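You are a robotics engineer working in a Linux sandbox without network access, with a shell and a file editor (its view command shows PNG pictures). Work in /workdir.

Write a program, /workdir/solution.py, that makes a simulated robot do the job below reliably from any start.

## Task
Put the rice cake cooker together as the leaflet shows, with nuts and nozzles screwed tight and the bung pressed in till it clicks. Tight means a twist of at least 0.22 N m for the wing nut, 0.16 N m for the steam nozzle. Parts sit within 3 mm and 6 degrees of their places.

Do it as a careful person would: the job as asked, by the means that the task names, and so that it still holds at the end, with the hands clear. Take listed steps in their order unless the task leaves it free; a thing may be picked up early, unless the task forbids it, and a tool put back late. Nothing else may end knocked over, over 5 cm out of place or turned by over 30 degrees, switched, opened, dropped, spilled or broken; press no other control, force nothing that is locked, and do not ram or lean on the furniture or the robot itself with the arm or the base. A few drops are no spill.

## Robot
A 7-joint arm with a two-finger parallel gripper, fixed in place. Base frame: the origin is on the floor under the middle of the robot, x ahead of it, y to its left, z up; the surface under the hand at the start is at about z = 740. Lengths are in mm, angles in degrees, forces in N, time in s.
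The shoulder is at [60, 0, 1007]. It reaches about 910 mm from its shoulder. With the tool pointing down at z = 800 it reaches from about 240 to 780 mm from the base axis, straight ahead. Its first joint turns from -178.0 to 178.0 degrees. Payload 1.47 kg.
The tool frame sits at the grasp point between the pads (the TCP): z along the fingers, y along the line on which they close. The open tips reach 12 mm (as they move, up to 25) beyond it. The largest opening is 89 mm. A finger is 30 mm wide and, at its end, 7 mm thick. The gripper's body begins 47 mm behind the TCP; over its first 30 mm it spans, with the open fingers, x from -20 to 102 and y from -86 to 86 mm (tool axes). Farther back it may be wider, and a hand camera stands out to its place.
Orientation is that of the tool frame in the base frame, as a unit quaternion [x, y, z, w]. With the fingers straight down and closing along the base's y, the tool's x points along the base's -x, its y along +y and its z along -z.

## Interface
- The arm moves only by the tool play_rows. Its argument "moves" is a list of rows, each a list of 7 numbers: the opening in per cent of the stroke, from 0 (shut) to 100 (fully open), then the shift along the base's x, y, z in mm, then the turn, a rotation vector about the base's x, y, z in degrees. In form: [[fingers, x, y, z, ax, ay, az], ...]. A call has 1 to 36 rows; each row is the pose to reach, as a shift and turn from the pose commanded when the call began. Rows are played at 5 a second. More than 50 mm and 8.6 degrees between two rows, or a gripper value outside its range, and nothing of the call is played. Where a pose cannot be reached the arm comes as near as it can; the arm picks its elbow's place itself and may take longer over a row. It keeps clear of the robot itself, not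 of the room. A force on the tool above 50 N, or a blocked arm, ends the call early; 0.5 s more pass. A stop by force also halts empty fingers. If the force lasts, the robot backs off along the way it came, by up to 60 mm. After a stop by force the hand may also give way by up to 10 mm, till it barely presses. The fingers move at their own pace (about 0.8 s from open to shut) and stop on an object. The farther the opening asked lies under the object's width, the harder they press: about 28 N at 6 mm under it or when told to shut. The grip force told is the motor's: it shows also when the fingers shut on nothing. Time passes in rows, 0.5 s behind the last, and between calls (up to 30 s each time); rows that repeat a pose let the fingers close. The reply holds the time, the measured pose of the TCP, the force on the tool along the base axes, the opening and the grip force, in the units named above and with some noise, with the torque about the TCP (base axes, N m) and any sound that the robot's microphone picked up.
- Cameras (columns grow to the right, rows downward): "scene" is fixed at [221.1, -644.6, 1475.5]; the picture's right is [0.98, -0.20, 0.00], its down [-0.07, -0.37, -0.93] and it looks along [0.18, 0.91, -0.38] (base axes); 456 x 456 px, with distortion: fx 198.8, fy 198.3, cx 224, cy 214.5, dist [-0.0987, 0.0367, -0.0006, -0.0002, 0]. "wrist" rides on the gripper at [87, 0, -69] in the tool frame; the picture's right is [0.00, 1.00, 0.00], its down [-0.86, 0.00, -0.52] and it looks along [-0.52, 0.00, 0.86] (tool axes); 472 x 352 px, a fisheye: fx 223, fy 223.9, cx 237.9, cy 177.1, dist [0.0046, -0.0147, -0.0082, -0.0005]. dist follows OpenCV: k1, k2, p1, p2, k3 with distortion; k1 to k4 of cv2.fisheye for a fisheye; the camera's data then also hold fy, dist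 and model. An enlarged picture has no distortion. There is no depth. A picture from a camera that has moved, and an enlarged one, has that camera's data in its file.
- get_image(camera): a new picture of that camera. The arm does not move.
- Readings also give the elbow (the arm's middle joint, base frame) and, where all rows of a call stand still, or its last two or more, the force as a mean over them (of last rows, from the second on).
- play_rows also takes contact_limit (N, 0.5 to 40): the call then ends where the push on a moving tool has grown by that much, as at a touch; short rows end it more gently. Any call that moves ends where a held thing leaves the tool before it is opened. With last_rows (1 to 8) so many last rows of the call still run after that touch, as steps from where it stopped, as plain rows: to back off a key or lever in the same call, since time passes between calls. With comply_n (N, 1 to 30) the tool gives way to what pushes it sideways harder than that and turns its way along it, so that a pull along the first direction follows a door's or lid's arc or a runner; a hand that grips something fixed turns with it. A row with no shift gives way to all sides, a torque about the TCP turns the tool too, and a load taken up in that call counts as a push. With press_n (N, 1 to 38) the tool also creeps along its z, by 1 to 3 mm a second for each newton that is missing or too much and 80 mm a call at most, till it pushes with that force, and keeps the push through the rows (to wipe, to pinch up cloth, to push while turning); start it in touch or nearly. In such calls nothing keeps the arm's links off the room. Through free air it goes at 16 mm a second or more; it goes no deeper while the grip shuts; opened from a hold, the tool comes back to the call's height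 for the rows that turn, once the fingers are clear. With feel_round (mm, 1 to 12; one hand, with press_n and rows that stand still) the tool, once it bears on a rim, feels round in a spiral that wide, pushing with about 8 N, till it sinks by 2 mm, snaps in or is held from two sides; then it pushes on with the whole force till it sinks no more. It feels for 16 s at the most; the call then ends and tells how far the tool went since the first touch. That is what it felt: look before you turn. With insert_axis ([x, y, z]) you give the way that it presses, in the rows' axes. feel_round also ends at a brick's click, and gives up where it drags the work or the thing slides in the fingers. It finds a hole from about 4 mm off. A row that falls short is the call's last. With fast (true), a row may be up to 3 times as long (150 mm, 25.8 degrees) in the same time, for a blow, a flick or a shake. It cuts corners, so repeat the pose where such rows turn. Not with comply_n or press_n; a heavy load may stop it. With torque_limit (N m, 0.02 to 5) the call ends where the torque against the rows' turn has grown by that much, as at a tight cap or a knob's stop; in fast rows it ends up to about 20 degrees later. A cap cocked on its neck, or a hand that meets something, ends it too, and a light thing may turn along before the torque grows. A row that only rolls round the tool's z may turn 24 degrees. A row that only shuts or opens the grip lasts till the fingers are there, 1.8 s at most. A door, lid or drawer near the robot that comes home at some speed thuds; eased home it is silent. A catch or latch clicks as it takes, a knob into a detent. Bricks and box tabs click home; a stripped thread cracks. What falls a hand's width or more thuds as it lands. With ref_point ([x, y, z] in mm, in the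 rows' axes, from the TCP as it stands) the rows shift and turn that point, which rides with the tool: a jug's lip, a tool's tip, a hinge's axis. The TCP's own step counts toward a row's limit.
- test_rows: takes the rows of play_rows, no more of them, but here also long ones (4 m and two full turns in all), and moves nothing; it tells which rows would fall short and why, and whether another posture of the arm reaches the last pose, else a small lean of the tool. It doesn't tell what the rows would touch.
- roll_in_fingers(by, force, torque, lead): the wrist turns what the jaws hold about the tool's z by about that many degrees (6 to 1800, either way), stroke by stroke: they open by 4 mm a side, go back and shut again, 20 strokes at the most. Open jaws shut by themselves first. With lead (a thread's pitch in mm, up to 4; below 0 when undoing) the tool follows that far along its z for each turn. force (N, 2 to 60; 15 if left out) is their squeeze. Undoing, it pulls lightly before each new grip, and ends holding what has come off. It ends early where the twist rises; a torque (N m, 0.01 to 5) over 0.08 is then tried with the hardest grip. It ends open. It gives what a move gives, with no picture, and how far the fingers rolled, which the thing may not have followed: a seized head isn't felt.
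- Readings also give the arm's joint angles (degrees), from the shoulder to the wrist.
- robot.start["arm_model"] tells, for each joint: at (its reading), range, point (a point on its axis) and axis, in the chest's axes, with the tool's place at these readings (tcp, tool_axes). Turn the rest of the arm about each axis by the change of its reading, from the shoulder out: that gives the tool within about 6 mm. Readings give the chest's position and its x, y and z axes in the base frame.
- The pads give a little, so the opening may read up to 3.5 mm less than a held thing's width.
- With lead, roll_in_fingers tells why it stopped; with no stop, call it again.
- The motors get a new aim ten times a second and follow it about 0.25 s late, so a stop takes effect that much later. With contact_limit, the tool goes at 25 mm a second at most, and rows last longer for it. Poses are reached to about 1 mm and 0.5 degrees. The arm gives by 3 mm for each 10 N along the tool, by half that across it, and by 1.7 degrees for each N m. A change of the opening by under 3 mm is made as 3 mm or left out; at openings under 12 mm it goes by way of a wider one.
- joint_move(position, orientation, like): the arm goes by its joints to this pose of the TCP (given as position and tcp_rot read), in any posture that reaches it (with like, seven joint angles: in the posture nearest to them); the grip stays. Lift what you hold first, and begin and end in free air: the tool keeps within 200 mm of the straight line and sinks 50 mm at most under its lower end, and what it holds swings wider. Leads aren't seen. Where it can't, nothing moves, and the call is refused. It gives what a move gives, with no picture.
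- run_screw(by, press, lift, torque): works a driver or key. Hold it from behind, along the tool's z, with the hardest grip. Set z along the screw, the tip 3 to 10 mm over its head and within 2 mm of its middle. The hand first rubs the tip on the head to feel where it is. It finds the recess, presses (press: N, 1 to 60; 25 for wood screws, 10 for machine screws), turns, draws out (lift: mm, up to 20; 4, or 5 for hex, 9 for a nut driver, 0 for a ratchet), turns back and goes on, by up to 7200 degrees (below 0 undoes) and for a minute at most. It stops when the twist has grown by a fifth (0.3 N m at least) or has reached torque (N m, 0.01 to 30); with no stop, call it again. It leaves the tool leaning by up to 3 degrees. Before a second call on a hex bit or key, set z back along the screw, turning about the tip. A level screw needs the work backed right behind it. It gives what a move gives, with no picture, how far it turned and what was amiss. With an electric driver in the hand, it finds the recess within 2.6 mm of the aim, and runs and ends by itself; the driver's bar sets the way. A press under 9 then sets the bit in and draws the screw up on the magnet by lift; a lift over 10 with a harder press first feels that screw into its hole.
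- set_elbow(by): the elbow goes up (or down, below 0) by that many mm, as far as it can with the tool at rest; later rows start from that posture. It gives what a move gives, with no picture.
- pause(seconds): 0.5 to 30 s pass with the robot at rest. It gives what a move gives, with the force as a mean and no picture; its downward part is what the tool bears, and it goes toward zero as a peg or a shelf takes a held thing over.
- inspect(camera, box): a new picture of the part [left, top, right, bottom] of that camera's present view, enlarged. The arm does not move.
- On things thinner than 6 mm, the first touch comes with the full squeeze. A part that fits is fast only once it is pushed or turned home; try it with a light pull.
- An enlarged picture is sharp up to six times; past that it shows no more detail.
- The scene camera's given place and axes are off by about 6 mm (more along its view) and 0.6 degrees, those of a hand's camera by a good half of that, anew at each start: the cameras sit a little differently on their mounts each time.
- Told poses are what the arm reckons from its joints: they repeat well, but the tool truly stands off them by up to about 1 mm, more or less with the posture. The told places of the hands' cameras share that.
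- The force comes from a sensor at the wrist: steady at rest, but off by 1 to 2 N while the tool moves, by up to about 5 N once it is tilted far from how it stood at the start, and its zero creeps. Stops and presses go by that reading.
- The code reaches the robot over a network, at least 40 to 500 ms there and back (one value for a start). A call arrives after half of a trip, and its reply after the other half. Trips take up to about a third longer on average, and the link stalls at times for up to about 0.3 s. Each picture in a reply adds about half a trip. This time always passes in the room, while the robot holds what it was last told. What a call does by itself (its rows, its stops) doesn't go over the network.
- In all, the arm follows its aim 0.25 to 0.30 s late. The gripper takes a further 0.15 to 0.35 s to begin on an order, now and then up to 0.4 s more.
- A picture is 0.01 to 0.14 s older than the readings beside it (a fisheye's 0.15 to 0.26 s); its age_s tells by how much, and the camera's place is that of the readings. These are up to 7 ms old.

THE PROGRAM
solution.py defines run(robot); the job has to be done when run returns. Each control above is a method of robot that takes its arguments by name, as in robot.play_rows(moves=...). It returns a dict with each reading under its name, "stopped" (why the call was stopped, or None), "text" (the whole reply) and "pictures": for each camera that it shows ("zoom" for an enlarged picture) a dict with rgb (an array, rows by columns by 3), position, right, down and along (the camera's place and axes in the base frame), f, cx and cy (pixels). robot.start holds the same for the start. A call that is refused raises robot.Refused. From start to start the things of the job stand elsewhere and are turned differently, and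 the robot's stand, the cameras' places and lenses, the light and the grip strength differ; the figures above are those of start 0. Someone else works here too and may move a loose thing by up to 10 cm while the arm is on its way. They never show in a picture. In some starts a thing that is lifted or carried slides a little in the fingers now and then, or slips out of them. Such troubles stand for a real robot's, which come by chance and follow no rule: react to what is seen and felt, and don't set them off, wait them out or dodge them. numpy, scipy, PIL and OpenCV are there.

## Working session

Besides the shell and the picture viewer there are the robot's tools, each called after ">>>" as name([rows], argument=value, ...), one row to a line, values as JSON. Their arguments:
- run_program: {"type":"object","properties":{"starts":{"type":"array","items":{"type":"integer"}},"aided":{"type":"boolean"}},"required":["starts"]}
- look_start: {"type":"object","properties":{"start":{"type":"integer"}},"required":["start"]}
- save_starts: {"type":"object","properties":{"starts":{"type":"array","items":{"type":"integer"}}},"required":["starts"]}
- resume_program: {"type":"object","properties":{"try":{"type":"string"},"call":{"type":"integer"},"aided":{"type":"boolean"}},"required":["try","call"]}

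Start 0 reads:
time: 0.0
position: [442.9, 272.0, 1118.3]
tcp_rot: [-0.001, 1.0, 0.0, 0.0]
contact_force: [0.0, 0.0, 0.0]
moment: [0.0, 0.0, 0.0]
gripper_width: 88.8
grip_force: 0.0
joint angles: [34.5, -0.8, 0.9, 93.0, 0.0, 87.8, -144.7]
elbow: [98.9, 27.9, 1300.9]
chest position: [0.1, 0.0, 1006.9]
chest axes: [[1.0, -0.0002, 0.0], [0.0002, 1.0, 0.0], [0.0, 0.0, 1.0]]
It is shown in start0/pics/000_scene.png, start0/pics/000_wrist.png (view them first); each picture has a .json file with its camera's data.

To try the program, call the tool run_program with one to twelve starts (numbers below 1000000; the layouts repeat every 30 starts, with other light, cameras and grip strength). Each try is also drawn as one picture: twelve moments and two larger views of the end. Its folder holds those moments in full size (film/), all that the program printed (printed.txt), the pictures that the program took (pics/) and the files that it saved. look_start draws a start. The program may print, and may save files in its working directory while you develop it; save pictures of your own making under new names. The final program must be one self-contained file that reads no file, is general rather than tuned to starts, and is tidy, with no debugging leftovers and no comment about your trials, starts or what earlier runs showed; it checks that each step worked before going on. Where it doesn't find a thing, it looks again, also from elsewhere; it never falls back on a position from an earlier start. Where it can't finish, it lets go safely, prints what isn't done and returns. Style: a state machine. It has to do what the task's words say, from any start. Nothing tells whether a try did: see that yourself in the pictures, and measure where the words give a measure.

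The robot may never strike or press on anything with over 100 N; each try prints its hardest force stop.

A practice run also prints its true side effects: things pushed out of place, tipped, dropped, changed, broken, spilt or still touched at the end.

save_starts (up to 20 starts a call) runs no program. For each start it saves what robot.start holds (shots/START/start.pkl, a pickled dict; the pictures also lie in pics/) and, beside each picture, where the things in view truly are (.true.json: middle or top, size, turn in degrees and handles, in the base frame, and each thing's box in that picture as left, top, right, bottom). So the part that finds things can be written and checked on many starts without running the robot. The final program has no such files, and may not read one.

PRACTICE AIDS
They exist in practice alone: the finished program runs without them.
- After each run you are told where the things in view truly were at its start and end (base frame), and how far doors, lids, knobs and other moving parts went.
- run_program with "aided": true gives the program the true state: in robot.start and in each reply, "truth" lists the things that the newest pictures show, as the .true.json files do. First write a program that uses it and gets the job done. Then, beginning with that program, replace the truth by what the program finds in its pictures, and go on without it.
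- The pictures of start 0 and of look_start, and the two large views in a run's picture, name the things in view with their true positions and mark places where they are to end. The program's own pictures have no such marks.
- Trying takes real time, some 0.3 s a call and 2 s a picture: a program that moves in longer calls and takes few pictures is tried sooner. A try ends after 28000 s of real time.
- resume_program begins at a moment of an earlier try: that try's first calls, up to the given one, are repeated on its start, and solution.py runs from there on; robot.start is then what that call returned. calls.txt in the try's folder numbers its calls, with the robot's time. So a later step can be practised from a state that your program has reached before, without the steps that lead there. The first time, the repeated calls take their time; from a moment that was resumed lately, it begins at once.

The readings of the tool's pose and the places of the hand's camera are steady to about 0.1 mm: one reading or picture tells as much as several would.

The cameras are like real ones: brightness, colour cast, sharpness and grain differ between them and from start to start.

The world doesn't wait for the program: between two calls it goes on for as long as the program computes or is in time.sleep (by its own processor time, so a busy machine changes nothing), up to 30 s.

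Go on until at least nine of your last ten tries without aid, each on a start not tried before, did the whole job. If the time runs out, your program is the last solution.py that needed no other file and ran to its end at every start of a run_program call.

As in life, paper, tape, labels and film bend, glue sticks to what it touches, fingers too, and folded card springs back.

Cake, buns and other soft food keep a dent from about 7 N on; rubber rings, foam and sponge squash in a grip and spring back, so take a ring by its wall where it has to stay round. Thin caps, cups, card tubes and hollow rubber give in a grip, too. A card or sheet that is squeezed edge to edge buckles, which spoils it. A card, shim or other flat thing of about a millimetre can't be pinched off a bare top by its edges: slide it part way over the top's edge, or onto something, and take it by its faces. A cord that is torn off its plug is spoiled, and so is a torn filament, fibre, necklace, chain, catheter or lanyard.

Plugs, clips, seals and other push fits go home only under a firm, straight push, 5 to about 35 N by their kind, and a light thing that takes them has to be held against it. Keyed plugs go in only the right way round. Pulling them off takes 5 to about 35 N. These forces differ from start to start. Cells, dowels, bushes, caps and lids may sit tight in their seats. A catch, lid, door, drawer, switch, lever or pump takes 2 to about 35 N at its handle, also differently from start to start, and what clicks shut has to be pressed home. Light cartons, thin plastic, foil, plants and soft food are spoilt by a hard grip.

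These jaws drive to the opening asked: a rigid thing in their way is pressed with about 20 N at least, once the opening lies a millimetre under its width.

```bash
cd /workdir; ls -laR . | head -50; cat start0/pics/*.json; nproc; python3 -c "import cv2, scipy, numpy; print(cv2.__version__, scipy.__version__, numpy.__version__)"
```

```text
.:
total 16
drwxr-xr-x  4 agent agent 4096 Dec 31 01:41 .
drwxr-xr-x 22 root  root  4096 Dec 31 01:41 ..
drwxr-xr-x  2 agent agent 4096 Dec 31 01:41 pics
drwxr-xr-x  3 agent agent 4096 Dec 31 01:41 start0

./pics:
total 8
drwxr-xr-x 2 agent agent 4096 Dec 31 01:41 .
drwxr-xr-x 4 agent agent 4096 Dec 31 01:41 ..

./start0:
total 12
drwxr-xr-x 3 agent agent 4096 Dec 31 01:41 .
drwxr-xr-x 4 agent agent 4096 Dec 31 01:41 ..
drwxr-xr-x 2 agent agent 4096 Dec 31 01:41 pics

./start0/pics:
total 548
drwxr-xr-x 2 agent agent   4096 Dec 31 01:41 .
drwxr-xr-x 3 agent agent   4096 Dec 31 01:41 ..
-rw-r--r-- 1 agent agent    276 Jan  1  1970 000_scene.json
-rw-r--r-- 1 agent agent 281493 Jan  1  1970 000_scene.png
-rw-r--r-- 1 agent agent    271 Jan  1  1970 000_wrist.json
-rw-r--r-- 1 agent agent 258463 Jan  1  1970 000_wrist.png
{"position": [221.1, -644.6, 1475.5], "right": [0.9801, -0.1984, 0.0], "down": [-0.0747, -0.3691, -0.9264], "along": [0.1838, 0.908, -0.3766], "f": 198.8, "cx": 224.0, "cy": 214.5, "fy": 198.3, "dist": [-0.0987, 0.0367, -0.0006, -0.0002, 0], "model": "radial", "age_s": 0.035}{"position": [356.2, 271.8, 1187.4], "right": [-0.0006, 1.0, 0.0002], "down": [0.8558, 0.0005, 0.5174], "along": [0.5174, 0.0004, -0.8558], "f": 223.0, "cx": 237.9, "cy": 177.1, "fy": 223.9, "dist": [0.0046, -0.0147, -0.0082, -0.0005], "model": "fisheye", "age_s": 0.225}2
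4.12.0 1.16.1 2.3.5
```

View /workdir/start0/pics/000_scene.png

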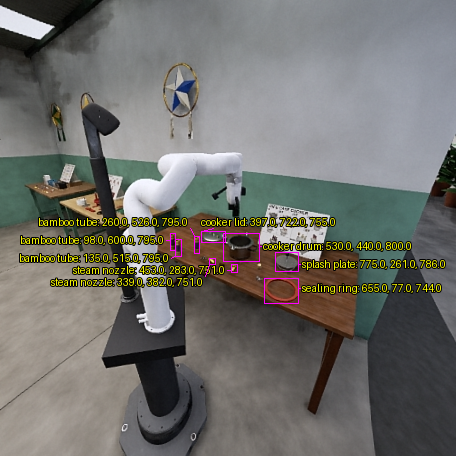

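View /workdir/start0/pics/000_wrist.png

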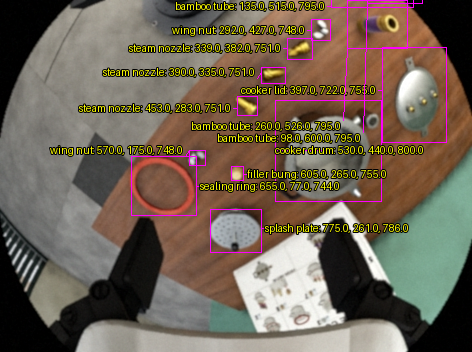

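>>> save_starts(starts=[0,1,2,3,4,5,6,7,8,9,10,11,12,13,14,15,16,17,18,19])

```text
shots/0: start.pkl, pics/000_scene.true.json, pics/000_wrist.true.json
shots/1: start.pkl, pics/000_scene.true.json, pics/000_wrist.true.json
shots/2: start.pkl, pics/000_scene.true.json, pics/000_wrist.true.json
shots/3: start.pkl, pics/000_scene.true.json, pics/000_wrist.true.json
shots/4: start.pkl, pics/000_scene.true.json, pics/000_wrist.true.json
shots/5: start.pkl, pics/000_scene.true.json, pics/000_wrist.true.json
shots/6: start.pkl, pics/000_scene.true.json, pics/000_wrist.true.json
shots/7: start.pkl, pics/000_scene.true.json, pics/000_wrist.true.json
shots/8: start.pkl, pics/000_scene.true.json, pics/000_wrist.true.json
shots/9: start.pkl, pics/000_scene.true.json, pics/000_wrist.true.json
shots/10: start.pkl, pics/000_scene.true.json, pics/000_wrist.true.json
shots/11: start.pkl, pics/000_scene.true.json, pics/000_wrist.true.json
shots/12: start.pkl, pics/000_scene.true.json, pics/000_wrist.true.json
shots/13: start.pkl, pics/000_scene.true.json, pics/000_wrist.true.json
shots/14: start.pkl, pics/000_scene.true.json, pics/000_wrist.true.json
shots/15: start.pkl, pics/000_scene.true.json, pics/000_wrist.true.json
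shots/16: start.pkl, pics/000_scene.true.json, pics/000_wrist.true.json
shots/17: start.pkl, pics/000_scene.true.json, pics/000_wrist.true.json
shots/18: start.pkl, pics/000_scene.true.json, pics/000_wrist.true.json
shots/19: start.pkl, pics/000_scene.true.json, pics/000_wrist.true.json
```

```bash
cd /workdir; ls -R shots | head -30; cat shots/0/pics/*wrist*.true.json; echo; cat shots/0/pics/*scene*.true.json; python3 -c "
import pickle
d=pickle.load(open('shots/0/start.pkl','rb'))
for k,v in d.items():
    if k!='pictures': print(k,':',v)
    else:
        for c,p in v.items(): print(c,{a:(b if a!='rgb' else b.shape) for a,b in p.items()})
"
```

```text
shots:
0
1
10
11
12
13
14
15
16
17
18
19
2
3
4
5
6
7
8
9

shots/0:
pics
start.pkl

shots/0/pics:
000_scene.json
000_scene.png
000_scene.true.json
{"time_s": 0.0, "things": [{"name": "cooker drum", "centre": [530.0, 440.0, 800.0], "size": [246.0, 220.0, 119.0], "yaw": -41.0, "tilt": 0, "foot_top_z": [740.0, 859.0], "box": [275, 100, 381, 201]}, {"name": "splash plate", "centre": [775.0, 261.0, 786.0], "size": [130.0, 130.0, 93.0], "yaw": 54.0, "tilt": 0, "foot_top_z": [740.0, 833.0], "box": [210, 209, 261, 252]}, {"name": "sealing ring", "centre": [655.0, 77.0, 744.0], "size": [170.0, 170.0, 8.0], "yaw": 140.0, "tilt": 0, "foot_top_z": [740.0, 748.0], "box": [131, 156, 196, 215]}, {"name": "cooker lid", "centre": [397.0, 722.0, 755.0], "size": [172.0, 224.0, 30.0], "yaw": -58.0, "tilt": 0, "foot_top_z": [740.0, 770.0], "box": [382, 47, 446, 142]}, {"name": "bamboo tube", "centre": [135.0, 515.0, 795.0], "size": [31.0, 29.0, 110.0], "yaw": -98.0, "tilt": 0, "foot_top_z": [740.0, 850.0], "box": [331, -54, 413, 7]}, {"name": "bamboo tube", "centre": [260.0, 526.0, 795.0], "size": [31.0, 29.0, 110.0], "yaw": -170.0, "tilt":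 0, "foot_top_z": [740.0, 850.0], "box": [347, 0, 407, 48]}, {"name": "bamboo tube", "centre": [98.0, 600.0, 795.0], "size": [31.0, 29.0, 110.0], "yaw": -29.0, "tilt": 0, "foot_top_z": [740.0, 850.0], "box": [367, -41, 422, 3]}, {"name": "wing nut", "centre": [292.0, 427.0, 748.0], "size": [40.0, 17.0, 23.0], "yaw": -16.0, "tilt": 90, "foot_top_z": [740.0, 757.0], "box": [311, 19, 330, 40]}, {"name": "wing nut", "centre": [570.0, 175.0, 748.0], "size": [40.0, 17.0, 23.0], "yaw": 125.0, "tilt": 90, "foot_top_z": [740.0, 757.0], "box": [189, 150, 205, 165]}, {"name": "steam nozzle", "centre": [453.0, 283.0, 751.0], "size": [26.0, 26.0, 40.0], "yaw": -125.0, "tilt": 102, "foot_top_z": [734.0, 768.0], "box": [237, 96, 257, 115]}, {"name": "steam nozzle", "centre": [390.0, 335.0, 751.0], "size": [26.0, 26.0, 40.0], "yaw": 158.0, "tilt": 101, "foot_top_z": [732.0, 771.0], "box": [261, 67, 285, 83]}, {"name": "steam nozzle", "centre": [339.0, 382.0, 751.0], "size": [26.0, 26.0, 40.0], "yaw": -58.0, "tilt": 102, "foot_top_z": [734.0, 768.0], "box": [287, 38, 312, 59]}, {"name": "filler bung", "centre": [605.0, 265.0, 755.0], "size": [26.0, 26.0, 30.0], "yaw": 169.0, "tilt": 0, "foot_top_z": [740.0, 770.0], "box": [231, 166, 243, 180]}]}
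{"time_s": 0.0, "things": [{"name": "cooker drum", "centre": [530.0, 440.0, 800.0], "size": [246.0, 220.0, 119.0], "yaw": -41.0, "tilt": 0, "foot_top_z": [740.0, 859.0], "box": [223, 233, 259, 261]}, {"name": "splash plate", "centre": [775.0, 261.0, 786.0], "size": [130.0, 130.0, 93.0], "yaw": 54.0, "tilt": 0, "foot_top_z": [740.0, 833.0], "box": [275, 252, 298, 271]}, {"name": "sealing ring", "centre": [655.0, 77.0, 744.0], "size": [170.0, 170.0, 8.0], "yaw": 140.0, "tilt": 0, "foot_top_z": [740.0, 748.0], "box": [264, 278, 298, 303]}, {"name": "cooker lid", "centre": [397.0, 722.0, 755.0], "size": [172.0, 224.0, 30.0], "yaw": -58.0, "tilt": 0, "foot_top_z": [740.0, 770.0], "box": [201, 231, 225, 242]}, {"name": "bamboo tube", "centre": [135.0, 515.0, 795.0], "size": [31.0, 29.0, 110.0], "yaw": -98.0, "tilt": 0, "foot_top_z": [740.0, 850.0], "box": [175, 239, 181, 256]}, {"name": "bamboo tube", "centre": [260.0, 526.0, 795.0], "size": [31.0, 29.0, 110.0], "yaw": -170.0, "tilt": 0, "foot_top_z": [740.0, 850.0], "box": [194, 236, 199, 253]}, {"name": "bamboo tube", "centre": [98.0, 600.0, 795.0], "size": [31.0, 29.0, 110.0], "yaw": -29.0, "tilt": 0, "foot_top_z": [740.0, 850.0], "box": [170, 233, 175, 250]}, {"name": "wing nut", "centre": [292.0, 427.0, 748.0], "size": [40.0, 17.0, 23.0], "yaw": -16.0, "tilt": 90, "foot_top_z": [740.0, 757.0]}, {"name": "wing nut", "centre": [570.0, 175.0, 748.0], "size": [40.0, 17.0, 23.0], "yaw": 125.0, "tilt": 90, "foot_top_z": [740.0, 757.0]}, {"name": "steam nozzle", "centre": [453.0, 283.0, 751.0], "size": [26.0, 26.0, 40.0], "yaw": -125.0, "tilt": 102, "foot_top_z": [734.0, 768.0], "box": [231, 264, 237, 272]}, {"name": "steam nozzle", "centre": [390.0, 335.0, 751.0], "size": [26.0, 26.0, 40.0], "yaw": 158.0, "tilt": 101, "foot_top_z":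 [732.0, 771.0]}, {"name": "steam nozzle", "centre": [339.0, 382.0, 751.0], "size": [26.0, 26.0, 40.0], "yaw": -58.0, "tilt": 102, "foot_top_z": [734.0, 768.0], "box": [209, 258, 215, 264]}, {"name": "filler bung", "centre": [605.0, 265.0, 755.0], "size": [26.0, 26.0, 30.0], "yaw": 169.0, "tilt": 0, "foot_top_z": [740.0, 770.0]}]}stopped : None
text : time: 0.0
position: [442.9, 272.0, 1118.3]
tcp_rot: [-0.001, 1.0, 0.0, 0.0]
contact_force: [0.0, 0.0, 0.0]
moment: [0.0, 0.0, 0.0]
gripper_width: 88.8
grip_force: 0.0
joint angles: [34.5, -0.8, 0.9, 93.0, 0.0, 87.8, -144.7]
elbow: [98.9, 27.9, 1300.9]
chest position: [0.1, 0.0, 1006.9]
chest axes: [[1.0, -0.0002, 0.0], [0.0002, 1.0, 0.0], [0.0, 0.0, 1.0]]
time : 0.0
position : [442.9, 272.0, 1118.3]
tcp_rot : [-0.001, 1.0, 0.0, 0.0]
contact_force : [0.0, 0.0, 0.0]
moment : [0.0, 0.0, 0.0]
gripper_width : 88.8
grip_force : 0.0
joint angles : [34.5, -0.8, 0.9, 93.0, 0.0, 87.8, -144.7]
elbow : [98.9, 27.9, 1300.9]
chest position : [0.1, 0.0, 1006.9]
chest axes : [[1.0, -0.0002, 0.0], [0.0002, 1.0, 0.0], [0.0, 0.0, 1.0]]
scene {'position': array([ 221.1, -644.6, 1475.5]), 'right': array([ 0.9801, -0.1984,  0.    ]), 'down': array([-0.0747, -0.3691, -0.9264]), 'along': array([ 0.1838,  0.908 , -0.3766]), 'f': 198.8, 'cx': 224.0, 'cy': 214.5, 'fy': 198.3, 'dist': array([-0.0987,  0.0367, -0.0006, -0.0002,  0.    ]), 'model': 'radial', 'age_s': 0.035, 'rgb': (456, 456, 3)}
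wrist {'position': array([ 356.2,  271.8, 1187.4]), 'right': array([-6.e-04,  1.e+00,  2.e-04]), 'down': array([8.558e-01, 5.000e-04, 5.174e-01]), 'along': array([ 5.174e-01,  4.000e-04, -8.558e-01]), 'f': 223.0, 'cx': 237.9, 'cy': 177.1, 'fy': 223.9, 'dist': array([ 0.0046, -0.0147, -0.0082, -0.0005]), 'model': 'fisheye', 'age_s': 0.225, 'rgb': (352, 472, 3)}
arm_model : {'at': [34.48, -0.83, 0.94, 93.03, -0.01, 87.8, -144.66], 'range': [[-175.0, 175.0], [-116.0, 118.0], [-175.0, 175.0], [-3.0, 181.0], [-175.0, 175.0], [-95.0, 178.0], [-175.0, 175.0]], 'point': [[60.0, 0.0, 0.0], [60.0, 0.0, 0.0], [56.5, -2.4, 293.0], [99.3, 28.0, 293.7], [380.6, 228.1, 358.1], [380.6, 228.1, 358.1], [442.6, 272.1, 261.1]], 'axis': [[0.0, 0.0, 1.0], [-0.5661, 0.8243, 0.0], [-0.012, -0.0082, 0.9999], [-0.5796, 0.8149, -0.0002], [0.8143, 0.5791, -0.0383], [-0.5796, 0.8149, -0.0005], [0.0003, -0.0003, -1.0]], 'slides': [False, False, False, False, False, False, False], 'tcp': [442.6, 272.1, 111.3], 'tool_axes': [[-1.0, -0.0014, -0.0003], [-0.0014, 1.0, -0.0003], [0.0003, -0.0003, -1.0]]}
```

```bash
cd /workdir; mkdir -p tmp; cat > tmp/mont.py <<'E'
import pickle,numpy as np,cv2,sys
for cam in ['wrist','scene']:
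  for part in range(2):
    ims=[]
    for s in range(part*10,part*10+10):
        d=pickle.load(open(f'shots/{s}/start.pkl','rb'))
        im=d['pictures'][cam]['rgb'].copy()
        cv2.putText(im,str(s),(5,20),0,0.7,(255,255,0),2)
        ims.append(im)
    ims+= [np.zeros_like(ims[0])]*2
    H=max(i.shape[0] for i in ims);W=max(i.shape[1] for i in ims)
    ims=[np.pad(i,((0,H-i.shape[0]),(0,W-i.shape[1]),(0,0))) for i in ims]
    m=np.vstack([np.hstack(ims[r*4:r*4+4]) for r in range(3)])
    cv2.imwrite(f'tmp/m_{cam}{part}.png',m[:,:,::-1])
E
python3 tmp/mont.py
python3 - <<'E'
import pickle,json
for s in range(20):
    d=pickle.load(open(f'/workdir/shots/{s}/start.pkl','rb'))
    t=json.load(open(f'/workdir/shots/{s}/pics/000_scene.true.json'))['things']
    print('--',s,d['position'],d['tcp_rot'],d['chest position'],d['pictures']['scene']['position'],d['pictures']['wrist']['f'],d['pictures']['wrist']['rgb'].shape)
    for x in t: print('   ',x['name'],x['centre'],x['size'],x['yaw'],x['tilt'])
E
```

```text
-- 0 [442.9, 272.0, 1118.3] [-0.001, 1.0, 0.0, 0.0] [0.1, 0.0, 1006.9] [ 221.1 -644.6 1475.5] 223.0 (352, 472, 3)
    cooker drum [530.0, 440.0, 800.0] [246.0, 220.0, 119.0] -41.0 0
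    splash plate [775.0, 261.0, 786.0] [130.0, 130.0, 93.0] 54.0 0
    sealing ring [655.0, 77.0, 744.0] [170.0, 170.0, 8.0] 140.0 0
    cooker lid [397.0, 722.0, 755.0] [172.0, 224.0, 30.0] -58.0 0
    bamboo tube [135.0, 515.0, 795.0] [31.0, 29.0, 110.0] -98.0 0
    bamboo tube [260.0, 526.0, 795.0] [31.0, 29.0, 110.0] -170.0 0
    bamboo tube [98.0, 600.0, 795.0] [31.0, 29.0, 110.0] -29.0 0
    wing nut [292.0, 427.0, 748.0] [40.0, 17.0, 23.0] -16.0 90
    wing nut [570.0, 175.0, 748.0] [40.0, 17.0, 23.0] 125.0 90
    steam nozzle [453.0, 283.0, 751.0] [26.0, 26.0, 40.0] -125.0 102
    steam nozzle [390.0, 335.0, 751.0] [26.0, 26.0, 40.0] 158.0 101
    steam nozzle [339.0, 382.0, 751.0] [26.0, 26.0, 40.0] -58.0 102
    filler bung [605.0, 265.0, 755.0] [26.0, 26.0, 30.0] 169.0 0
-- 1 [396.9, -237.2, 1055.6] [0.001, 1.0, 0.001, 0.0] [0.2, 0.0, 1007.1] [  52.8 -645.8 1314.7] 223.0 (352, 472, 3)
    cooker drum [507.0, 46.0, 800.0] [246.0, 220.0, 119.0] -95.0 0
    splash plate [595.0, -190.0, 786.0] [130.0, 130.0, 93.0] -93.0 0
    sealing ring [400.0, -257.0, 744.0] [170.0, 170.0, 8.0] 17.0 0
    cooker lid [589.0, 364.0, 755.0] [172.0, 224.0, 30.0] -95.0 0
    bamboo tube [319.0, 434.0, 795.0] [31.0, 29.0, 110.0] 19.0 0
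    bamboo tube [410.0, 418.0, 795.0] [31.0, 29.0, 110.0] -5.0 0
    bamboo tube [329.0, 354.0, 795.0] [31.0, 29.0, 110.0] 97.0 0
    wing nut [421.0, 234.0, 748.0] [40.0, 17.0, 23.0] -140.0 90
    wing nut [337.0, 48.0, 748.0] [40.0, 17.0, 23.0] -11.0 90
    steam nozzle [349.0, 139.0, 751.0] [26.0, 26.0, 40.0] 160.0 101
    steam nozzle [291.0, 122.0, 751.0] [26.0, 26.0, 40.0] 116.0 101
    steam nozzle [317.0, -66.0, 751.0] [26.0, 26.0, 40.0] 40.0 102
    filler bung [541.0, -343.0, 755.0] [26.0, 26.0, 30.0] -85.0 0
-- 2 [2.8, 426.6, 1081.0] [0.0, 1.0, 0.0, 0.0] [0.1, 0.0, 1007.0] [ 219.7  648.7 1472. ] 223.0 (352, 472, 3)
    cooker drum [345.0, 490.0, 800.0] [246.0, 220.0, 119.0] -45.0 0
    splash plate [585.0, 391.0, 786.0] [130.0, 130.0, 93.0] 48.0 0
    sealing ring [430.0, 255.0, 744.0] [170.0, 170.0, 8.0] 43.0 0
    cooker lid [287.0, 792.0, 755.0] [172.0, 224.0, 30.0] -33.0 0
    bamboo tube [-17.0, 715.0, 795.0] [31.0, 29.0, 110.0] 25.0 0
    bamboo tube [149.0, 625.0, 795.0] [31.0, 29.0, 110.0] 151.0 0
    bamboo tube [76.0, 673.0, 795.0] [31.0, 29.0, 110.0] -30.0 0
    wing nut [100.0, 508.0, 748.0] [40.0, 17.0, 23.0] -151.0 90
    wing nut [612.0, 188.0, 748.0] [40.0, 17.0, 23.0] -151.0 90
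    steam nozzle [283.0, 314.0, 751.0] [26.0, 26.0, 40.0] -99.0 102
    steam nozzle [84.0, 583.0, 751.0] [26.0, 26.0, 40.0] -39.0 101
    steam nozzle [158.0, 463.0, 751.0] [26.0, 26.0, 40.0] -94.0 101
    filler bung [720.0, 275.0, 755.0] [26.0, 26.0, 30.0] -79.0 0
-- 3 [455.6, 77.6, 1061.1] [0.001, 1.0, 0.0, 0.0] [0.1, -0.1, 1007.1] [ 220.6 -644.2 1316.8] 223.0 (352, 472, 3)
    cooker drum [461.0, 392.0, 800.0] [246.0, 220.0, 119.0] -47.0 0
    splash plate [671.0, 296.0, 786.0] [130.0, 130.0, 93.0] -49.0 0
    sealing ring [566.0, 148.0, 744.0] [170.0, 170.0, 8.0] -45.0 0
    cooker lid [324.0, 653.0, 755.0] [172.0, 224.0, 30.0] -108.0 0
    bamboo tube [109.0, 523.0, 795.0] [31.0, 29.0, 110.0] -153.0 0
    bamboo tube [175.0, 394.0, 795.0] [31.0, 29.0, 110.0] -147.0 0
    bamboo tube [229.0, 498.0, 795.0] [31.0, 29.0, 110.0] 1.0 0
    wing nut [263.0, 422.0, 748.0] [40.0, 17.0, 23.0] 32.0 90
    wing nut [399.0, 203.0, 751.0] [40.0, 17.0, 23.0] -10.0 0
    steam nozzle [340.0, 259.0, 751.0] [26.0, 26.0, 40.0] 159.0 101
    steam nozzle [301.0, 330.0, 751.0] [26.0, 26.0, 40.0] -117.0 101
    steam nozzle [483.0, 67.0, 751.0] [26.0, 26.0, 40.0] 21.0 102
    filler bung [702.0, 94.0, 755.0] [26.0, 26.0, 30.0] -54.0 0
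-- 4 [381.4, 88.9, 1129.3] [0.0, 1.0, 0.0, 0.0] [-0.1, 0.0, 1007.0] [ 399.6  646.9 1473.2] 223.0 (352, 472, 3)
    cooker drum [470.0, 123.0, 800.0] [246.0, 220.0, 119.0] -179.0 0
    splash plate [550.0, -78.0, 786.0] [130.0, 130.0, 93.0] -92.0 0
    sealing ring [348.0, -211.0, 744.0] [170.0, 170.0, 8.0] -162.0 0
    cooker lid [530.0, 502.0, 755.0] [172.0, 224.0, 30.0] 143.0 0
    bamboo tube [425.0, 279.0, 795.0] [31.0, 29.0, 110.0] 65.0 0
    bamboo tube [299.0, 456.0, 795.0] [31.0, 29.0, 110.0] -99.0 0
    bamboo tube [288.0, 523.0, 795.0] [31.0, 29.0, 110.0] 119.0 0
    wing nut [349.0, -50.0, 748.0] [40.0, 17.0, 23.0] -114.0 90
    wing nut [292.0, -6.0, 748.0] [40.0, 17.0, 23.0] -28.0 90
    steam nozzle [267.0, 323.0, 751.0] [26.0, 26.0, 40.0] 160.0 101
    steam nozzle [336.0, 369.0, 751.0] [26.0, 26.0, 40.0] 30.0 102
    steam nozzle [506.0, 296.0, 751.0] [26.0, 26.0, 40.0] -44.0 102
    filler bung [495.0, -240.0, 755.0] [26.0, 26.0, 30.0] -137.0 0
-- 5 [407.6, 219.7, 1056.2] [0.001, 1.0, 0.0, 0.0] [-0.1, 0.0, 1006.9] [ 221.5  499.2 1471.6] 223.0 (352, 472, 3)
    cooker drum [332.0, 412.0, 800.0] [246.0, 220.0, 119.0] -45.0 0
    splash plate [567.0, 323.0, 786.0] [130.0, 130.0, 93.0] -38.0 0
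    sealing ring [444.0, 162.0, 744.0] [170.0, 170.0, 8.0] -34.0 0
    cooker lid [227.0, 692.0, 755.0] [172.0, 224.0, 30.0] -28.0 0
    bamboo tube [411.0, 566.0, 795.0] [31.0, 29.0, 110.0] -137.0 0
    bamboo tube [134.0, 372.0, 795.0] [31.0, 29.0, 110.0] 56.0 0
    bamboo tube [88.0, 536.0, 795.0] [31.0, 29.0, 110.0] 168.0 0
    wing nut [25.0, 580.0, 748.0] [40.0, 17.0, 23.0] -65.0 90
    wing nut [286.0, 219.0, 748.0] [40.0, 17.0, 23.0] -13.0 90
    steam nozzle [113.0, 475.0, 751.0] [26.0, 26.0, 40.0] -172.0 102
    steam nozzle [204.0, 320.0, 751.0] [26.0, 26.0, 40.0] -81.0 101
    steam nozzle [151.0, 516.0, 751.0] [26.0, 26.0, 40.0] -167.0 101
    filler bung [677.0, 181.0, 755.0] [26.0, 26.0, 30.0] -92.0 0
-- 6 [-49.5, 460.1, 1128.7] [0.001, 1.0, 0.0, 0.001] [0.0, -0.0, 1006.8] [ 398.5  647.8 1473. ] 223.0 (352, 472, 3)
    cooker drum [404.0, 479.0, 800.0] [246.0, 220.0, 119.0] -138.0 0
    splash plate [577.0, 325.0, 786.0] [130.0, 130.0, 93.0] -134.0 0
    sealing ring [460.0, 184.0, 744.0] [170.0, 170.0, 8.0] -45.0 0
    cooker lid [205.0, 749.0, 755.0] [172.0, 224.0, 30.0] 168.0 0
    bamboo tube [104.0, 444.0, 795.0] [31.0, 29.0, 110.0] 62.0 0
    bamboo tube [93.0, 606.0, 795.0] [31.0, 29.0, 110.0] -141.0 0
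    bamboo tube [98.0, 536.0, 795.0] [31.0, 29.0, 110.0] 15.0 0
    wing nut [21.0, 495.0, 748.0] [40.0, 17.0, 23.0] 98.0 90
    wing nut [717.0, 170.0, 748.0] [40.0, 17.0, 23.0] -27.0 90
    steam nozzle [218.0, 409.0, 751.0] [26.0, 26.0, 40.0] 177.0 101
    steam nozzle [184.0, 503.0, 751.0] [26.0, 26.0, 40.0] -30.0 102
    steam nozzle [319.0, 224.0, 751.0] [26.0, 26.0, 40.0] -43.0 102
    filler bung [646.0, 155.0, 755.0] [26.0, 26.0, 30.0] -138.0 0
-- 7 [416.4, -200.7, 1074.2] [0.0, 1.0, 0.0, -0.002] [0.0, 0.0, 1007.0] [  51.  -498.  1472.3] 223.0 (352, 472, 3)
    cooker drum [340.0, -348.0, 800.0] [246.0, 220.0, 119.0] -134.0 0
    splash plate [236.0, -583.0, 786.0] [130.0, 130.0, 93.0] -132.0 0
    sealing ring [66.0, -465.0, 744.0] [170.0, 170.0, 8.0] -156.0 0
    cooker lid [663.0, -279.0, 755.0] [172.0, 224.0, 30.0] 140.0 0
    bamboo tube [532.0, -82.0, 795.0] [31.0, 29.0, 110.0] -41.0 0
    bamboo tube [497.0, 15.0, 795.0] [31.0, 29.0, 110.0] -76.0 0
    bamboo tube [550.0, -163.0, 795.0] [31.0, 29.0, 110.0] 86.0 0
    wing nut [397.0, -156.0, 748.0] [40.0, 17.0, 23.0] 148.0 90
    wing nut [319.0, -161.0, 748.0] [40.0, 17.0, 23.0] -143.0 90
    steam nozzle [444.0, -478.0, 751.0] [26.0, 26.0, 40.0] 156.0 102
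    steam nozzle [463.0, -180.0, 751.0] [26.0, 26.0, 40.0] -159.0 101
    steam nozzle [455.0, -105.0, 751.0] [26.0, 26.0, 40.0] 70.0 101
    filler bung [215.0, -740.0, 755.0] [26.0, 26.0, 30.0] -68.0 0
-- 8 [149.3, 454.2, 1075.6] [0.0, 1.0, 0.001, 0.0] [0.0, -0.0, 1007.1] [ 399.3  647.9 1472.3] 223.0 (352, 472, 3)
    cooker drum [426.0, 399.0, 800.0] [246.0, 220.0, 119.0] -55.0 0
    splash plate [619.0, 277.0, 786.0] [130.0, 130.0, 93.0] 135.0 0
    sealing ring [606.0, 24.0, 744.0] [170.0, 170.0, 8.0] 28.0 0
    cooker lid [296.0, 692.0, 755.0] [172.0, 224.0, 30.0] -147.0 0
    bamboo tube [153.0, 440.0, 795.0] [31.0, 29.0, 110.0] 142.0 0
    bamboo tube [24.0, 555.0, 795.0] [31.0, 29.0, 110.0] 58.0 0
    bamboo tube [117.0, 601.0, 795.0] [31.0, 29.0, 110.0] 122.0 0
    wing nut [42.0, 473.0, 748.0] [40.0, 17.0, 23.0] 151.0 90
    wing nut [407.0, 170.0, 751.0] [40.0, 17.0, 23.0] 18.0 0
    steam nozzle [285.0, 286.0, 751.0] [26.0, 26.0, 40.0] -78.0 101
    steam nozzle [186.0, 494.0, 751.0] [26.0, 26.0, 40.0] 23.0 102
    steam nozzle [187.0, 351.0, 751.0] [26.0, 26.0, 40.0] -163.0 102
    filler bung [535.0, 157.0, 755.0] [26.0, 26.0, 30.0] -53.0 0
-- 9 [386.2, 344.4, 1066.6] [0.003, 1.0, 0.001, 0.0] [0.1, 0.1, 1007.0] [ 398.2 -641.7 1473.4] 223.0 (352, 472, 3)
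    cooker drum [310.0, 464.0, 800.0] [246.0, 220.0, 119.0] 137.0 0
    splash plate [566.0, 395.0, 786.0] [130.0, 130.0, 93.0] -43.0 0
    sealing ring [455.0, 228.0, 744.0] [170.0, 170.0, 8.0] -150.0 0
    cooker lid [173.0, 779.0, 755.0] [172.0, 224.0, 30.0] -148.0 0
    bamboo tube [-68.0, 685.0, 795.0] [31.0, 29.0, 110.0] 36.0 0
    bamboo tube [26.0, 611.0, 795.0] [31.0, 29.0, 110.0] -99.0 0
    bamboo tube [180.0, 567.0, 795.0] [31.0, 29.0, 110.0] -138.0 0
    wing nut [26.0, 528.0, 748.0] [40.0, 17.0, 23.0] -9.0 90
    wing nut [120.0, 601.0, 748.0] [40.0, 17.0, 23.0] 13.0 90
    steam nozzle [53.0, 456.0, 751.0] [26.0, 26.0, 40.0] 167.0 101
    steam nozzle [193.0, 351.0, 751.0] [26.0, 26.0, 40.0] 80.0 102
    steam nozzle [122.0, 406.0, 751.0] [26.0, 26.0, 40.0] 91.0 102
    filler bung [622.0, 173.0, 755.0] [26.0, 26.0, 30.0] -96.0 0
-- 10 [238.0, 454.8, 1127.8] [0.0, 1.0, 0.0, 0.0] [0.0, 0.1, 1006.9] [ 401.5 -494.9 1315.6] 223.0 (352, 472, 3)
    cooker drum [449.0, 440.0, 800.0] [246.0, 220.0, 119.0] -134.0 0
    splash plate [706.0, 323.0, 786.0] [130.0, 130.0, 93.0] 67.0 0
    sealing ring [496.0, 133.0, 744.0] [170.0, 170.0, 8.0] 129.0 0
    cooker lid [287.0, 715.0, 755.0] [172.0, 224.0, 30.0] -22.0 0
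    bamboo tube [254.0, 494.0, 795.0] [31.0, 29.0, 110.0] -84.0 0
    bamboo tube [82.0, 589.0, 795.0] [31.0, 29.0, 110.0] -72.0 0
    bamboo tube [154.0, 592.0, 795.0] [31.0, 29.0, 110.0] -129.0 0
    wing nut [120.0, 512.0, 748.0] [40.0, 17.0, 23.0] 42.0 90
    wing nut [650.0, 163.0, 748.0] [40.0, 17.0, 23.0] 43.0 90
    steam nozzle [205.0, 358.0, 751.0] [26.0, 26.0, 40.0] -151.0 101
    steam nozzle [157.0, 442.0, 751.0] [26.0, 26.0, 40.0] 98.0 101
    steam nozzle [328.0, 240.0, 751.0] [26.0, 26.0, 40.0] -166.0 102
    filler bung [723.0, 110.0, 755.0] [26.0, 26.0, 30.0] 67.0 0
-- 11 [372.2, 18.6, 1106.3] [0.001, 1.0, 0.0, 0.0] [-0.1, 0.0, 1007.1] [ 221.7  498.1 1472.4] 223.0 (352, 472, 3)
    cooker drum [451.0, 313.0, 800.0] [246.0, 220.0, 119.0] -45.0 0
    splash plate [713.0, 227.0, 786.0] [130.0, 130.0, 93.0] 45.0 0
    sealing ring [669.0, -23.0, 744.0] [170.0, 170.0, 8.0] -29.0 0
    cooker lid [308.0, 605.0, 755.0] [172.0, 224.0, 30.0] -119.0 0
    bamboo tube [148.0, 413.0, 795.0] [31.0, 29.0, 110.0] -79.0 0
    bamboo tube [238.0, 323.0, 795.0] [31.0, 29.0, 110.0] -136.0 0
    bamboo tube [179.0, 502.0, 795.0] [31.0, 29.0, 110.0] -64.0 0
    wing nut [472.0, 94.0, 748.0] [40.0, 17.0, 23.0] 130.0 90
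    wing nut [570.0, 108.0, 748.0] [40.0, 17.0, 23.0] -148.0 90
    steam nozzle [627.0, 385.0, 751.0] [26.0, 26.0, 40.0] 63.0 102
    steam nozzle [546.0, 163.0, 751.0] [26.0, 26.0, 40.0] -102.0 102
    steam nozzle [277.0, 238.0, 751.0] [26.0, 26.0, 40.0] -101.0 102
    filler bung [845.0, 93.0, 755.0] [26.0, 26.0, 30.0] -67.0 0
-- 12 [382.4, 17.2, 1069.6] [0.0, 1.0, 0.0, 0.0] [0.1, -0.1, 1007.0] [ 401.  -497.1 1312.8] 223.0 (352, 472, 3)
    cooker drum [500.0, -73.0, 800.0] [246.0, 220.0, 119.0] -88.0 0
    splash plate [603.0, -317.0, 786.0] [130.0, 130.0, 93.0] 4.0 0
    sealing ring [393.0, -395.0, 744.0] [170.0, 170.0, 8.0] -27.0 0
    cooker lid [518.0, 180.0, 755.0] [172.0, 224.0, 30.0] 91.0 0
    bamboo tube [344.0, 203.0, 795.0] [31.0, 29.0, 110.0] -28.0 0
    bamboo tube [563.0, 369.0, 795.0] [31.0, 29.0, 110.0] 17.0 0
    bamboo tube [405.0, 317.0, 795.0] [31.0, 29.0, 110.0] 50.0 0
    wing nut [333.0, 261.0, 748.0] [40.0, 17.0, 23.0] -30.0 90
    wing nut [310.0, -193.0, 748.0] [40.0, 17.0, 23.0] 96.0 90
    steam nozzle [324.0, 54.0, 751.0] [26.0, 26.0, 40.0] 79.0 101
    steam nozzle [358.0, 113.0, 751.0] [26.0, 26.0, 40.0] -153.0 101
    steam nozzle [334.0, -57.0, 751.0] [26.0, 26.0, 40.0] 18.0 102
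    filler bung [671.0, -118.0, 755.0] [26.0, 26.0, 30.0] 37.0 0
-- 13 [451.4, 224.5, 1091.8] [0.0, 1.0, 0.0, 0.0] [-0.0, 0.0, 1007.0] [ 399.3  647.4 1472.5] 223.0 (352, 472, 3)
    cooker drum [380.0, 384.0, 800.0] [246.0, 220.0, 119.0] -45.0 0
    splash plate [657.0, 345.0, 786.0] [130.0, 130.0, 93.0] -26.0 0
    sealing ring [483.0, 153.0, 744.0] [170.0, 170.0, 8.0] -140.0 0
    cooker lid [265.0, 650.0, 755.0] [172.0, 224.0, 30.0] 109.0 0
    bamboo tube [136.0, 509.0, 795.0] [31.0, 29.0, 110.0] 39.0 0
    bamboo tube [481.0, 515.0, 795.0] [31.0, 29.0, 110.0] -126.0 0
    bamboo tube [50.0, 568.0, 795.0] [31.0, 29.0, 110.0] 97.0 0
    wing nut [201.0, 328.0, 748.0] [40.0, 17.0, 23.0] 50.0 90
    wing nut [621.0, 58.0, 748.0] [40.0, 17.0, 23.0] 34.0 90
    steam nozzle [283.0, 214.0, 751.0] [26.0, 26.0, 40.0] -91.0 102
    steam nozzle [225.0, 266.0, 751.0] [26.0, 26.0, 40.0] -111.0 101
    steam nozzle [335.0, 184.0, 751.0] [26.0, 26.0, 40.0] -139.0 102
    filler bung [698.0, 204.0, 755.0] [26.0, 26.0, 30.0] 80.0 0
-- 14 [375.5, 109.5, 1123.0] [0.0, 1.0, -0.001, -0.002] [0.1, 0.1, 1007.1] [ 398.7  498.4 1471.8] 223.0 (352, 472, 3)
    cooker drum [398.0, 489.0, 800.0] [246.0, 220.0, 119.0] -48.0 0
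    splash plate [667.0, 407.0, 786.0] [130.0, 130.0, 93.0] 98.0 0
    sealing ring [541.0, 198.0, 744.0] [170.0, 170.0, 8.0] -3.0 0
    cooker lid [275.0, 699.0, 755.0] [172.0, 224.0, 30.0] -42.0 0
    bamboo tube [29.0, 620.0, 795.0] [31.0, 29.0, 110.0] 9.0 0
    bamboo tube [14.0, 719.0, 795.0] [31.0, 29.0, 110.0] 63.0 0
    bamboo tube [119.0, 588.0, 795.0] [31.0, 29.0, 110.0] -78.0 0
    wing nut [195.0, 471.0, 748.0] [40.0, 17.0, 23.0] 44.0 90
    wing nut [370.0, 296.0, 748.0] [40.0, 17.0, 23.0] 148.0 90
    steam nozzle [148.0, 534.0, 751.0] [26.0, 26.0, 40.0] 23.0 102
    steam nozzle [306.0, 371.0, 751.0] [26.0, 26.0, 40.0] -179.0 101
    steam nozzle [212.0, 413.0, 751.0] [26.0, 26.0, 40.0] 111.0 102
    filler bung [701.0, 257.0, 755.0] [26.0, 26.0, 30.0] -19.0 0
-- 15 [294.0, 443.4, 1030.4] [0.0, 1.0, 0.0, 0.0] [0.1, 0.1, 1006.9] [ 401.3 -495.9 1313.8] 223.0 (352, 472, 3)
    cooker drum [490.0, 103.0, 800.0] [246.0, 220.0, 119.0] -90.0 0
    splash plate [609.0, -181.0, 786.0] [130.0, 130.0, 93.0] 26.0 0
    sealing ring [378.0, -210.0, 744.0] [170.0, 170.0, 8.0] -152.0 0
    cooker lid [549.0, 404.0, 755.0] [172.0, 224.0, 30.0] 86.0 0
    bamboo tube [357.0, 332.0, 795.0] [31.0, 29.0, 110.0] -136.0 0
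    bamboo tube [340.0, 405.0, 795.0] [31.0, 29.0, 110.0] 129.0 0
    bamboo tube [407.0, 539.0, 795.0] [31.0, 29.0, 110.0] 118.0 0
    wing nut [327.0, 270.0, 748.0] [40.0, 17.0, 23.0] 30.0 90
    wing nut [320.0, 139.0, 748.0] [40.0, 17.0, 23.0] -9.0 90
    steam nozzle [672.0, 80.0, 751.0] [26.0, 26.0, 40.0] -79.0 101
    steam nozzle [336.0, -10.0, 751.0] [26.0, 26.0, 40.0] -117.0 102
    steam nozzle [398.0, 270.0, 751.0] [26.0, 26.0, 40.0] 34.0 102
    filler bung [642.0, -336.0, 755.0] [26.0, 26.0, 30.0] 153.0 0
-- 16 [41.9, 520.8, 1024.2] [0.0, 1.0, 0.0, 0.0] [-0.0, 0.1, 1007.0] [ 220.6  499.2 1472. ] 223.0 (352, 472, 3)
    cooker drum [415.0, 348.0, 800.0] [246.0, 220.0, 119.0] -45.0 0
    splash plate [655.0, 256.0, 786.0] [130.0, 130.0, 93.0] -46.0 0
    sealing ring [550.0, 87.0, 744.0] [170.0, 170.0, 8.0] 46.0 0
    cooker lid [252.0, 640.0, 755.0] [172.0, 224.0, 30.0] 46.0 0
    bamboo tube [234.0, 394.0, 795.0] [31.0, 29.0, 110.0] -60.0 0
    bamboo tube [97.0, 612.0, 795.0] [31.0, 29.0, 110.0] -20.0 0
    bamboo tube [202.0, 463.0, 795.0] [31.0, 29.0, 110.0] -73.0 0
    wing nut [247.0, 306.0, 748.0] [40.0, 17.0, 23.0] 64.0 90
    wing nut [321.0, 489.0, 748.0] [40.0, 17.0, 23.0] 113.0 90
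    steam nozzle [313.0, 236.0, 751.0] [26.0, 26.0, 40.0] -171.0 101
    steam nozzle [159.0, 547.0, 751.0] [26.0, 26.0, 40.0] -85.0 101
    steam nozzle [132.0, 444.0, 751.0] [26.0, 26.0, 40.0] 175.0 101
    filler bung [761.0, 208.0, 755.0] [26.0, 26.0, 30.0] -117.0 0
-- 17 [390.8, 23.4, 1044.7] [0.0, 1.0, 0.0, 0.0] [-0.1, -0.0, 1007.1] [ 399.5  497.7 1472.9] 223.0 (352, 472, 3)
    cooker drum [524.0, 399.0, 800.0] [246.0, 220.0, 119.0] 40.0 0
    splash plate [696.0, 270.0, 786.0] [130.0, 130.0, 93.0] -54.0 0
    sealing ring [575.0, 71.0, 744.0] [170.0, 170.0, 8.0] 16.0 0
    cooker lid [343.0, 650.0, 755.0] [172.0, 224.0, 30.0] -123.0 0
    bamboo tube [134.0, 471.0, 795.0] [31.0, 29.0, 110.0] -58.0 0
    bamboo tube [162.0, 587.0, 795.0] [31.0, 29.0, 110.0] 51.0 0
    bamboo tube [266.0, 395.0, 795.0] [31.0, 29.0, 110.0] -136.0 0
    wing nut [171.0, 506.0, 748.0] [40.0, 17.0, 23.0] 144.0 90
    wing nut [370.0, 174.0, 748.0] [40.0, 17.0, 23.0] -30.0 90
    steam nozzle [243.0, 531.0, 751.0] [26.0, 26.0, 40.0] 33.0 102
    steam nozzle [384.0, 246.0, 751.0] [26.0, 26.0, 40.0] -116.0 101
    steam nozzle [301.0, 324.0, 751.0] [26.0, 26.0, 40.0] -95.0 101
    filler bung [798.0, 132.0, 755.0] [26.0, 26.0, 30.0] 94.0 0
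-- 18 [282.2, 389.1, 1042.2] [0.0, 1.0, 0.0, 0.0] [-0.0, -0.0, 1007.2] [ 221.9 -495.9 1314. ] 223.0 (352, 472, 3)
    cooker drum [435.0, 59.0, 800.0] [246.0, 220.0, 119.0] -99.0 0
    splash plate [571.0, -217.0, 786.0] [130.0, 130.0, 93.0] 152.0 0
    sealing ring [355.0, -195.0, 744.0] [170.0, 170.0, 8.0] -90.0 0
    cooker lid [567.0, 372.0, 755.0] [172.0, 224.0, 30.0] 62.0 0
    bamboo tube [359.0, 353.0, 795.0] [31.0, 29.0, 110.0] 68.0 0
    bamboo tube [375.0, 473.0, 795.0] [31.0, 29.0, 110.0] 157.0 0
    bamboo tube [266.0, 443.0, 795.0] [31.0, 29.0, 110.0] -176.0 0
    wing nut [265.0, 100.0, 748.0] [40.0, 17.0, 23.0] 86.0 90
    wing nut [270.0, 10.0, 748.0] [40.0, 17.0, 23.0] 19.0 90
    steam nozzle [373.0, 256.0, 751.0] [26.0, 26.0, 40.0] 1.0 102
    steam nozzle [270.0, 272.0, 751.0] [26.0, 26.0, 40.0] -124.0 101
    steam nozzle [403.0, -321.0, 751.0] [26.0, 26.0, 40.0] 70.0 102
    filler bung [604.0, -347.0, 755.0] [26.0, 26.0, 30.0] 155.0 0
-- 19 [384.9, 97.1, 1111.2] [-0.001, 1.0, 0.001, 0.001] [-0.1, -0.1, 1007.0] [ 221.3  498.7 1472.2] 223.0 (352, 472, 3)
    cooker drum [403.0, 476.0, 800.0] [246.0, 220.0, 119.0] -45.0 0
    splash plate [613.0, 381.0, 786.0] [130.0, 130.0, 93.0] 55.0 0
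    sealing ring [535.0, 156.0, 744.0] [170.0, 170.0, 8.0] 90.0 0
    cooker lid [287.0, 810.0, 755.0] [172.0, 224.0, 30.0] 133.0 0
    bamboo tube [77.0, 524.0, 795.0] [31.0, 29.0, 110.0] -141.0 0
    bamboo tube [228.0, 568.0, 795.0] [31.0, 29.0, 110.0] -12.0 0
    bamboo tube [159.0, 711.0, 795.0] [31.0, 29.0, 110.0] -169.0 0
    wing nut [311.0, 222.0, 748.0] [40.0, 17.0, 23.0] 126.0 90
    wing nut [183.0, 630.0, 748.0] [40.0, 17.0, 23.0] 122.0 90
    steam nozzle [92.0, 609.0, 751.0] [26.0, 26.0, 40.0] 148.0 101
    steam nozzle [313.0, 358.0, 751.0] [26.0, 26.0, 40.0] -17.0 101
    steam nozzle [339.0, 306.0, 751.0] [26.0, 26.0, 40.0] -48.0 102
    filler bung [687.0, 268.0, 755.0] [26.0, 26.0, 30.0] -84.0 0
```

View /workdir/tmp/m_wrist0.png

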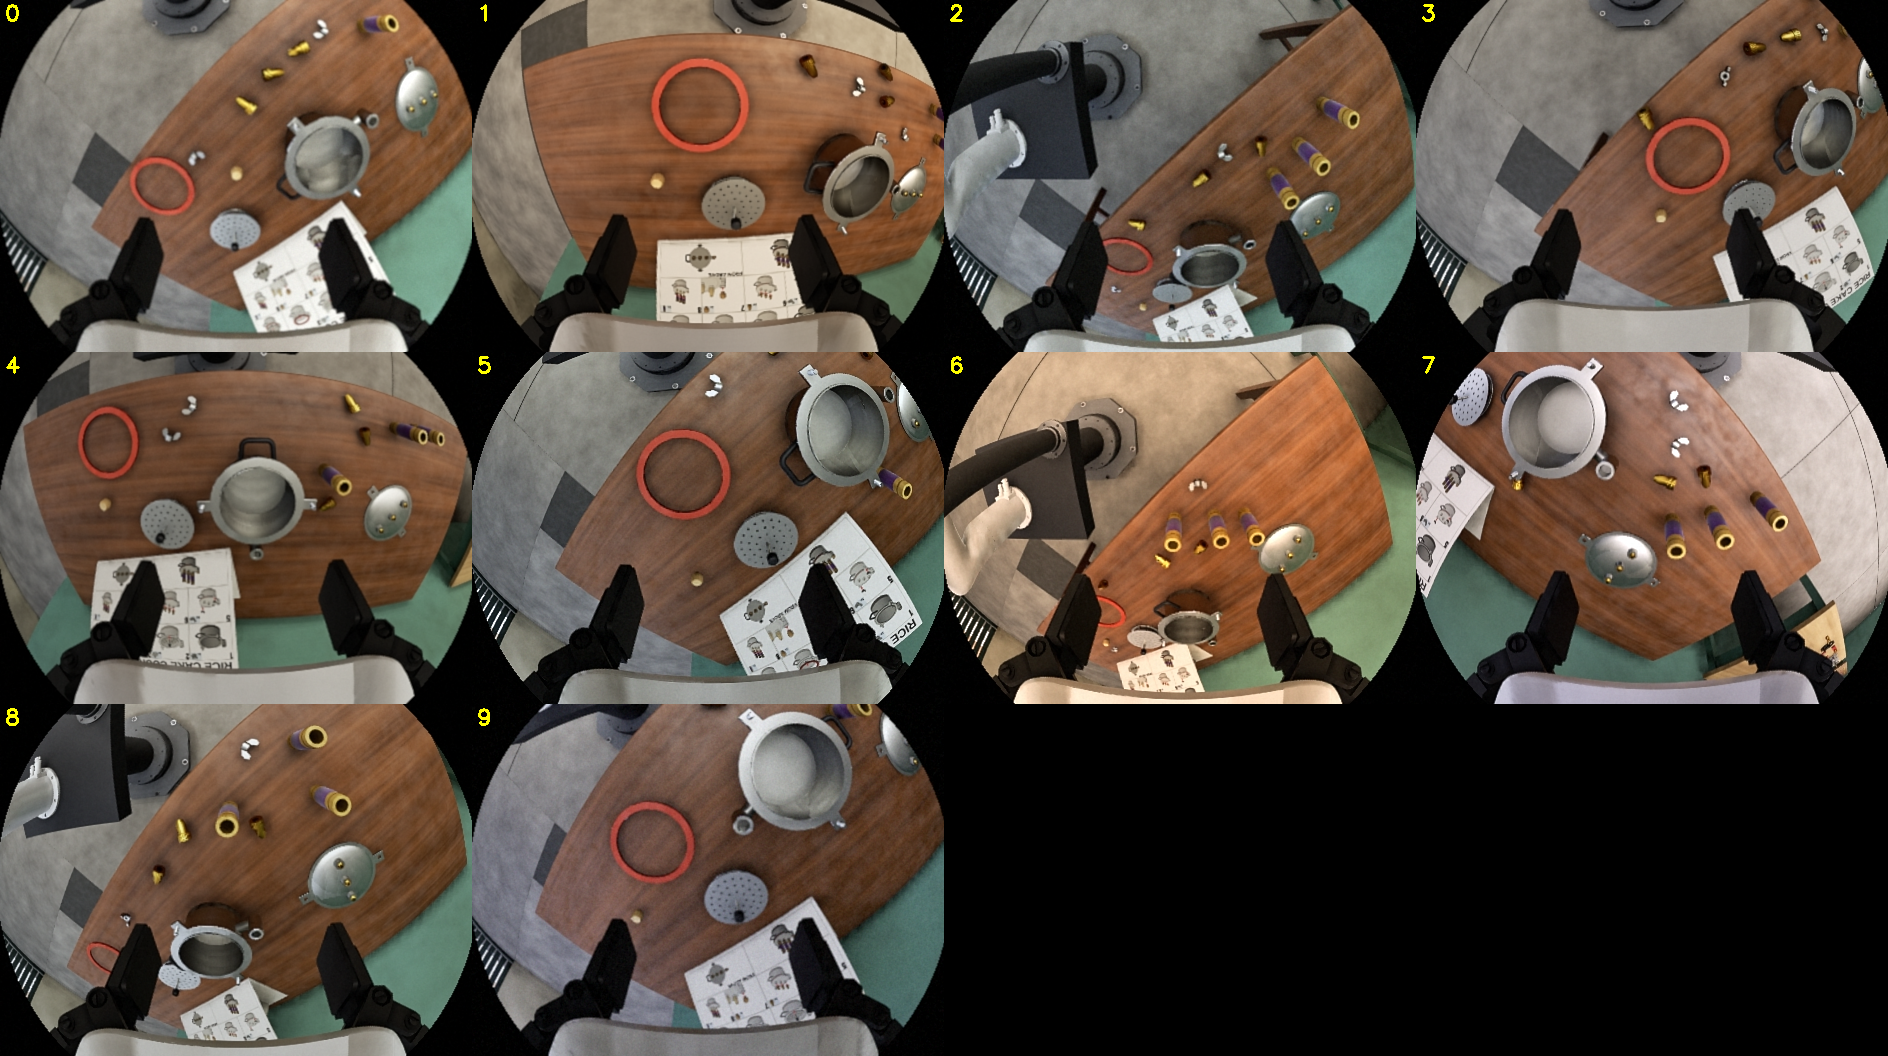

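```bash
cd /workdir; cat > solution.py <<'E'
import numpy as np
def run(robot):
    print([m for m in dir(robot) if not m.startswith('_')])
    print(robot.start.keys())
    r=robot.inspect(camera='scene',box=[255,195,335,275])
    print(r['text']); print({k:(v if k!='rgb' else v.shape) for k,v in r['pictures']['zoom'].items()})
    r=robot.inspect(camera='wrist',box=[270,95,390,205])
    print({k:(v if k!='rgb' else v.shape) for k,v in r['pictures']['zoom'].items()})
    r=robot.inspect(camera='wrist',box=[375,45,455,145])
    print({k:(v if k!='rgb' else v.shape) for k,v in r['pictures']['zoom'].items()})
    r=robot.inspect(camera='wrist',box=[230,10,340,120])
    print({k:(v if k!='rgb' else v.shape) for k,v in r['pictures']['zoom'].items()})
    r=robot.inspect(camera='wrist',box=[130,140,270,260])
    print({k:(v if k!='rgb' else v.shape) for k,v in r['pictures']['zoom'].items()})
    r=robot.play_rows(moves=[[100,0,0,0,0,0,0]])
    print(r.keys(), r['text'], r['pictures'].keys())
    print(r.get('truth'))
    r=robot.test_rows(moves=[[100,0,0,-500,0,0,0],[100,500,0,0,0,0,0]])
    print(r)
E
```

```text
(no output)
```

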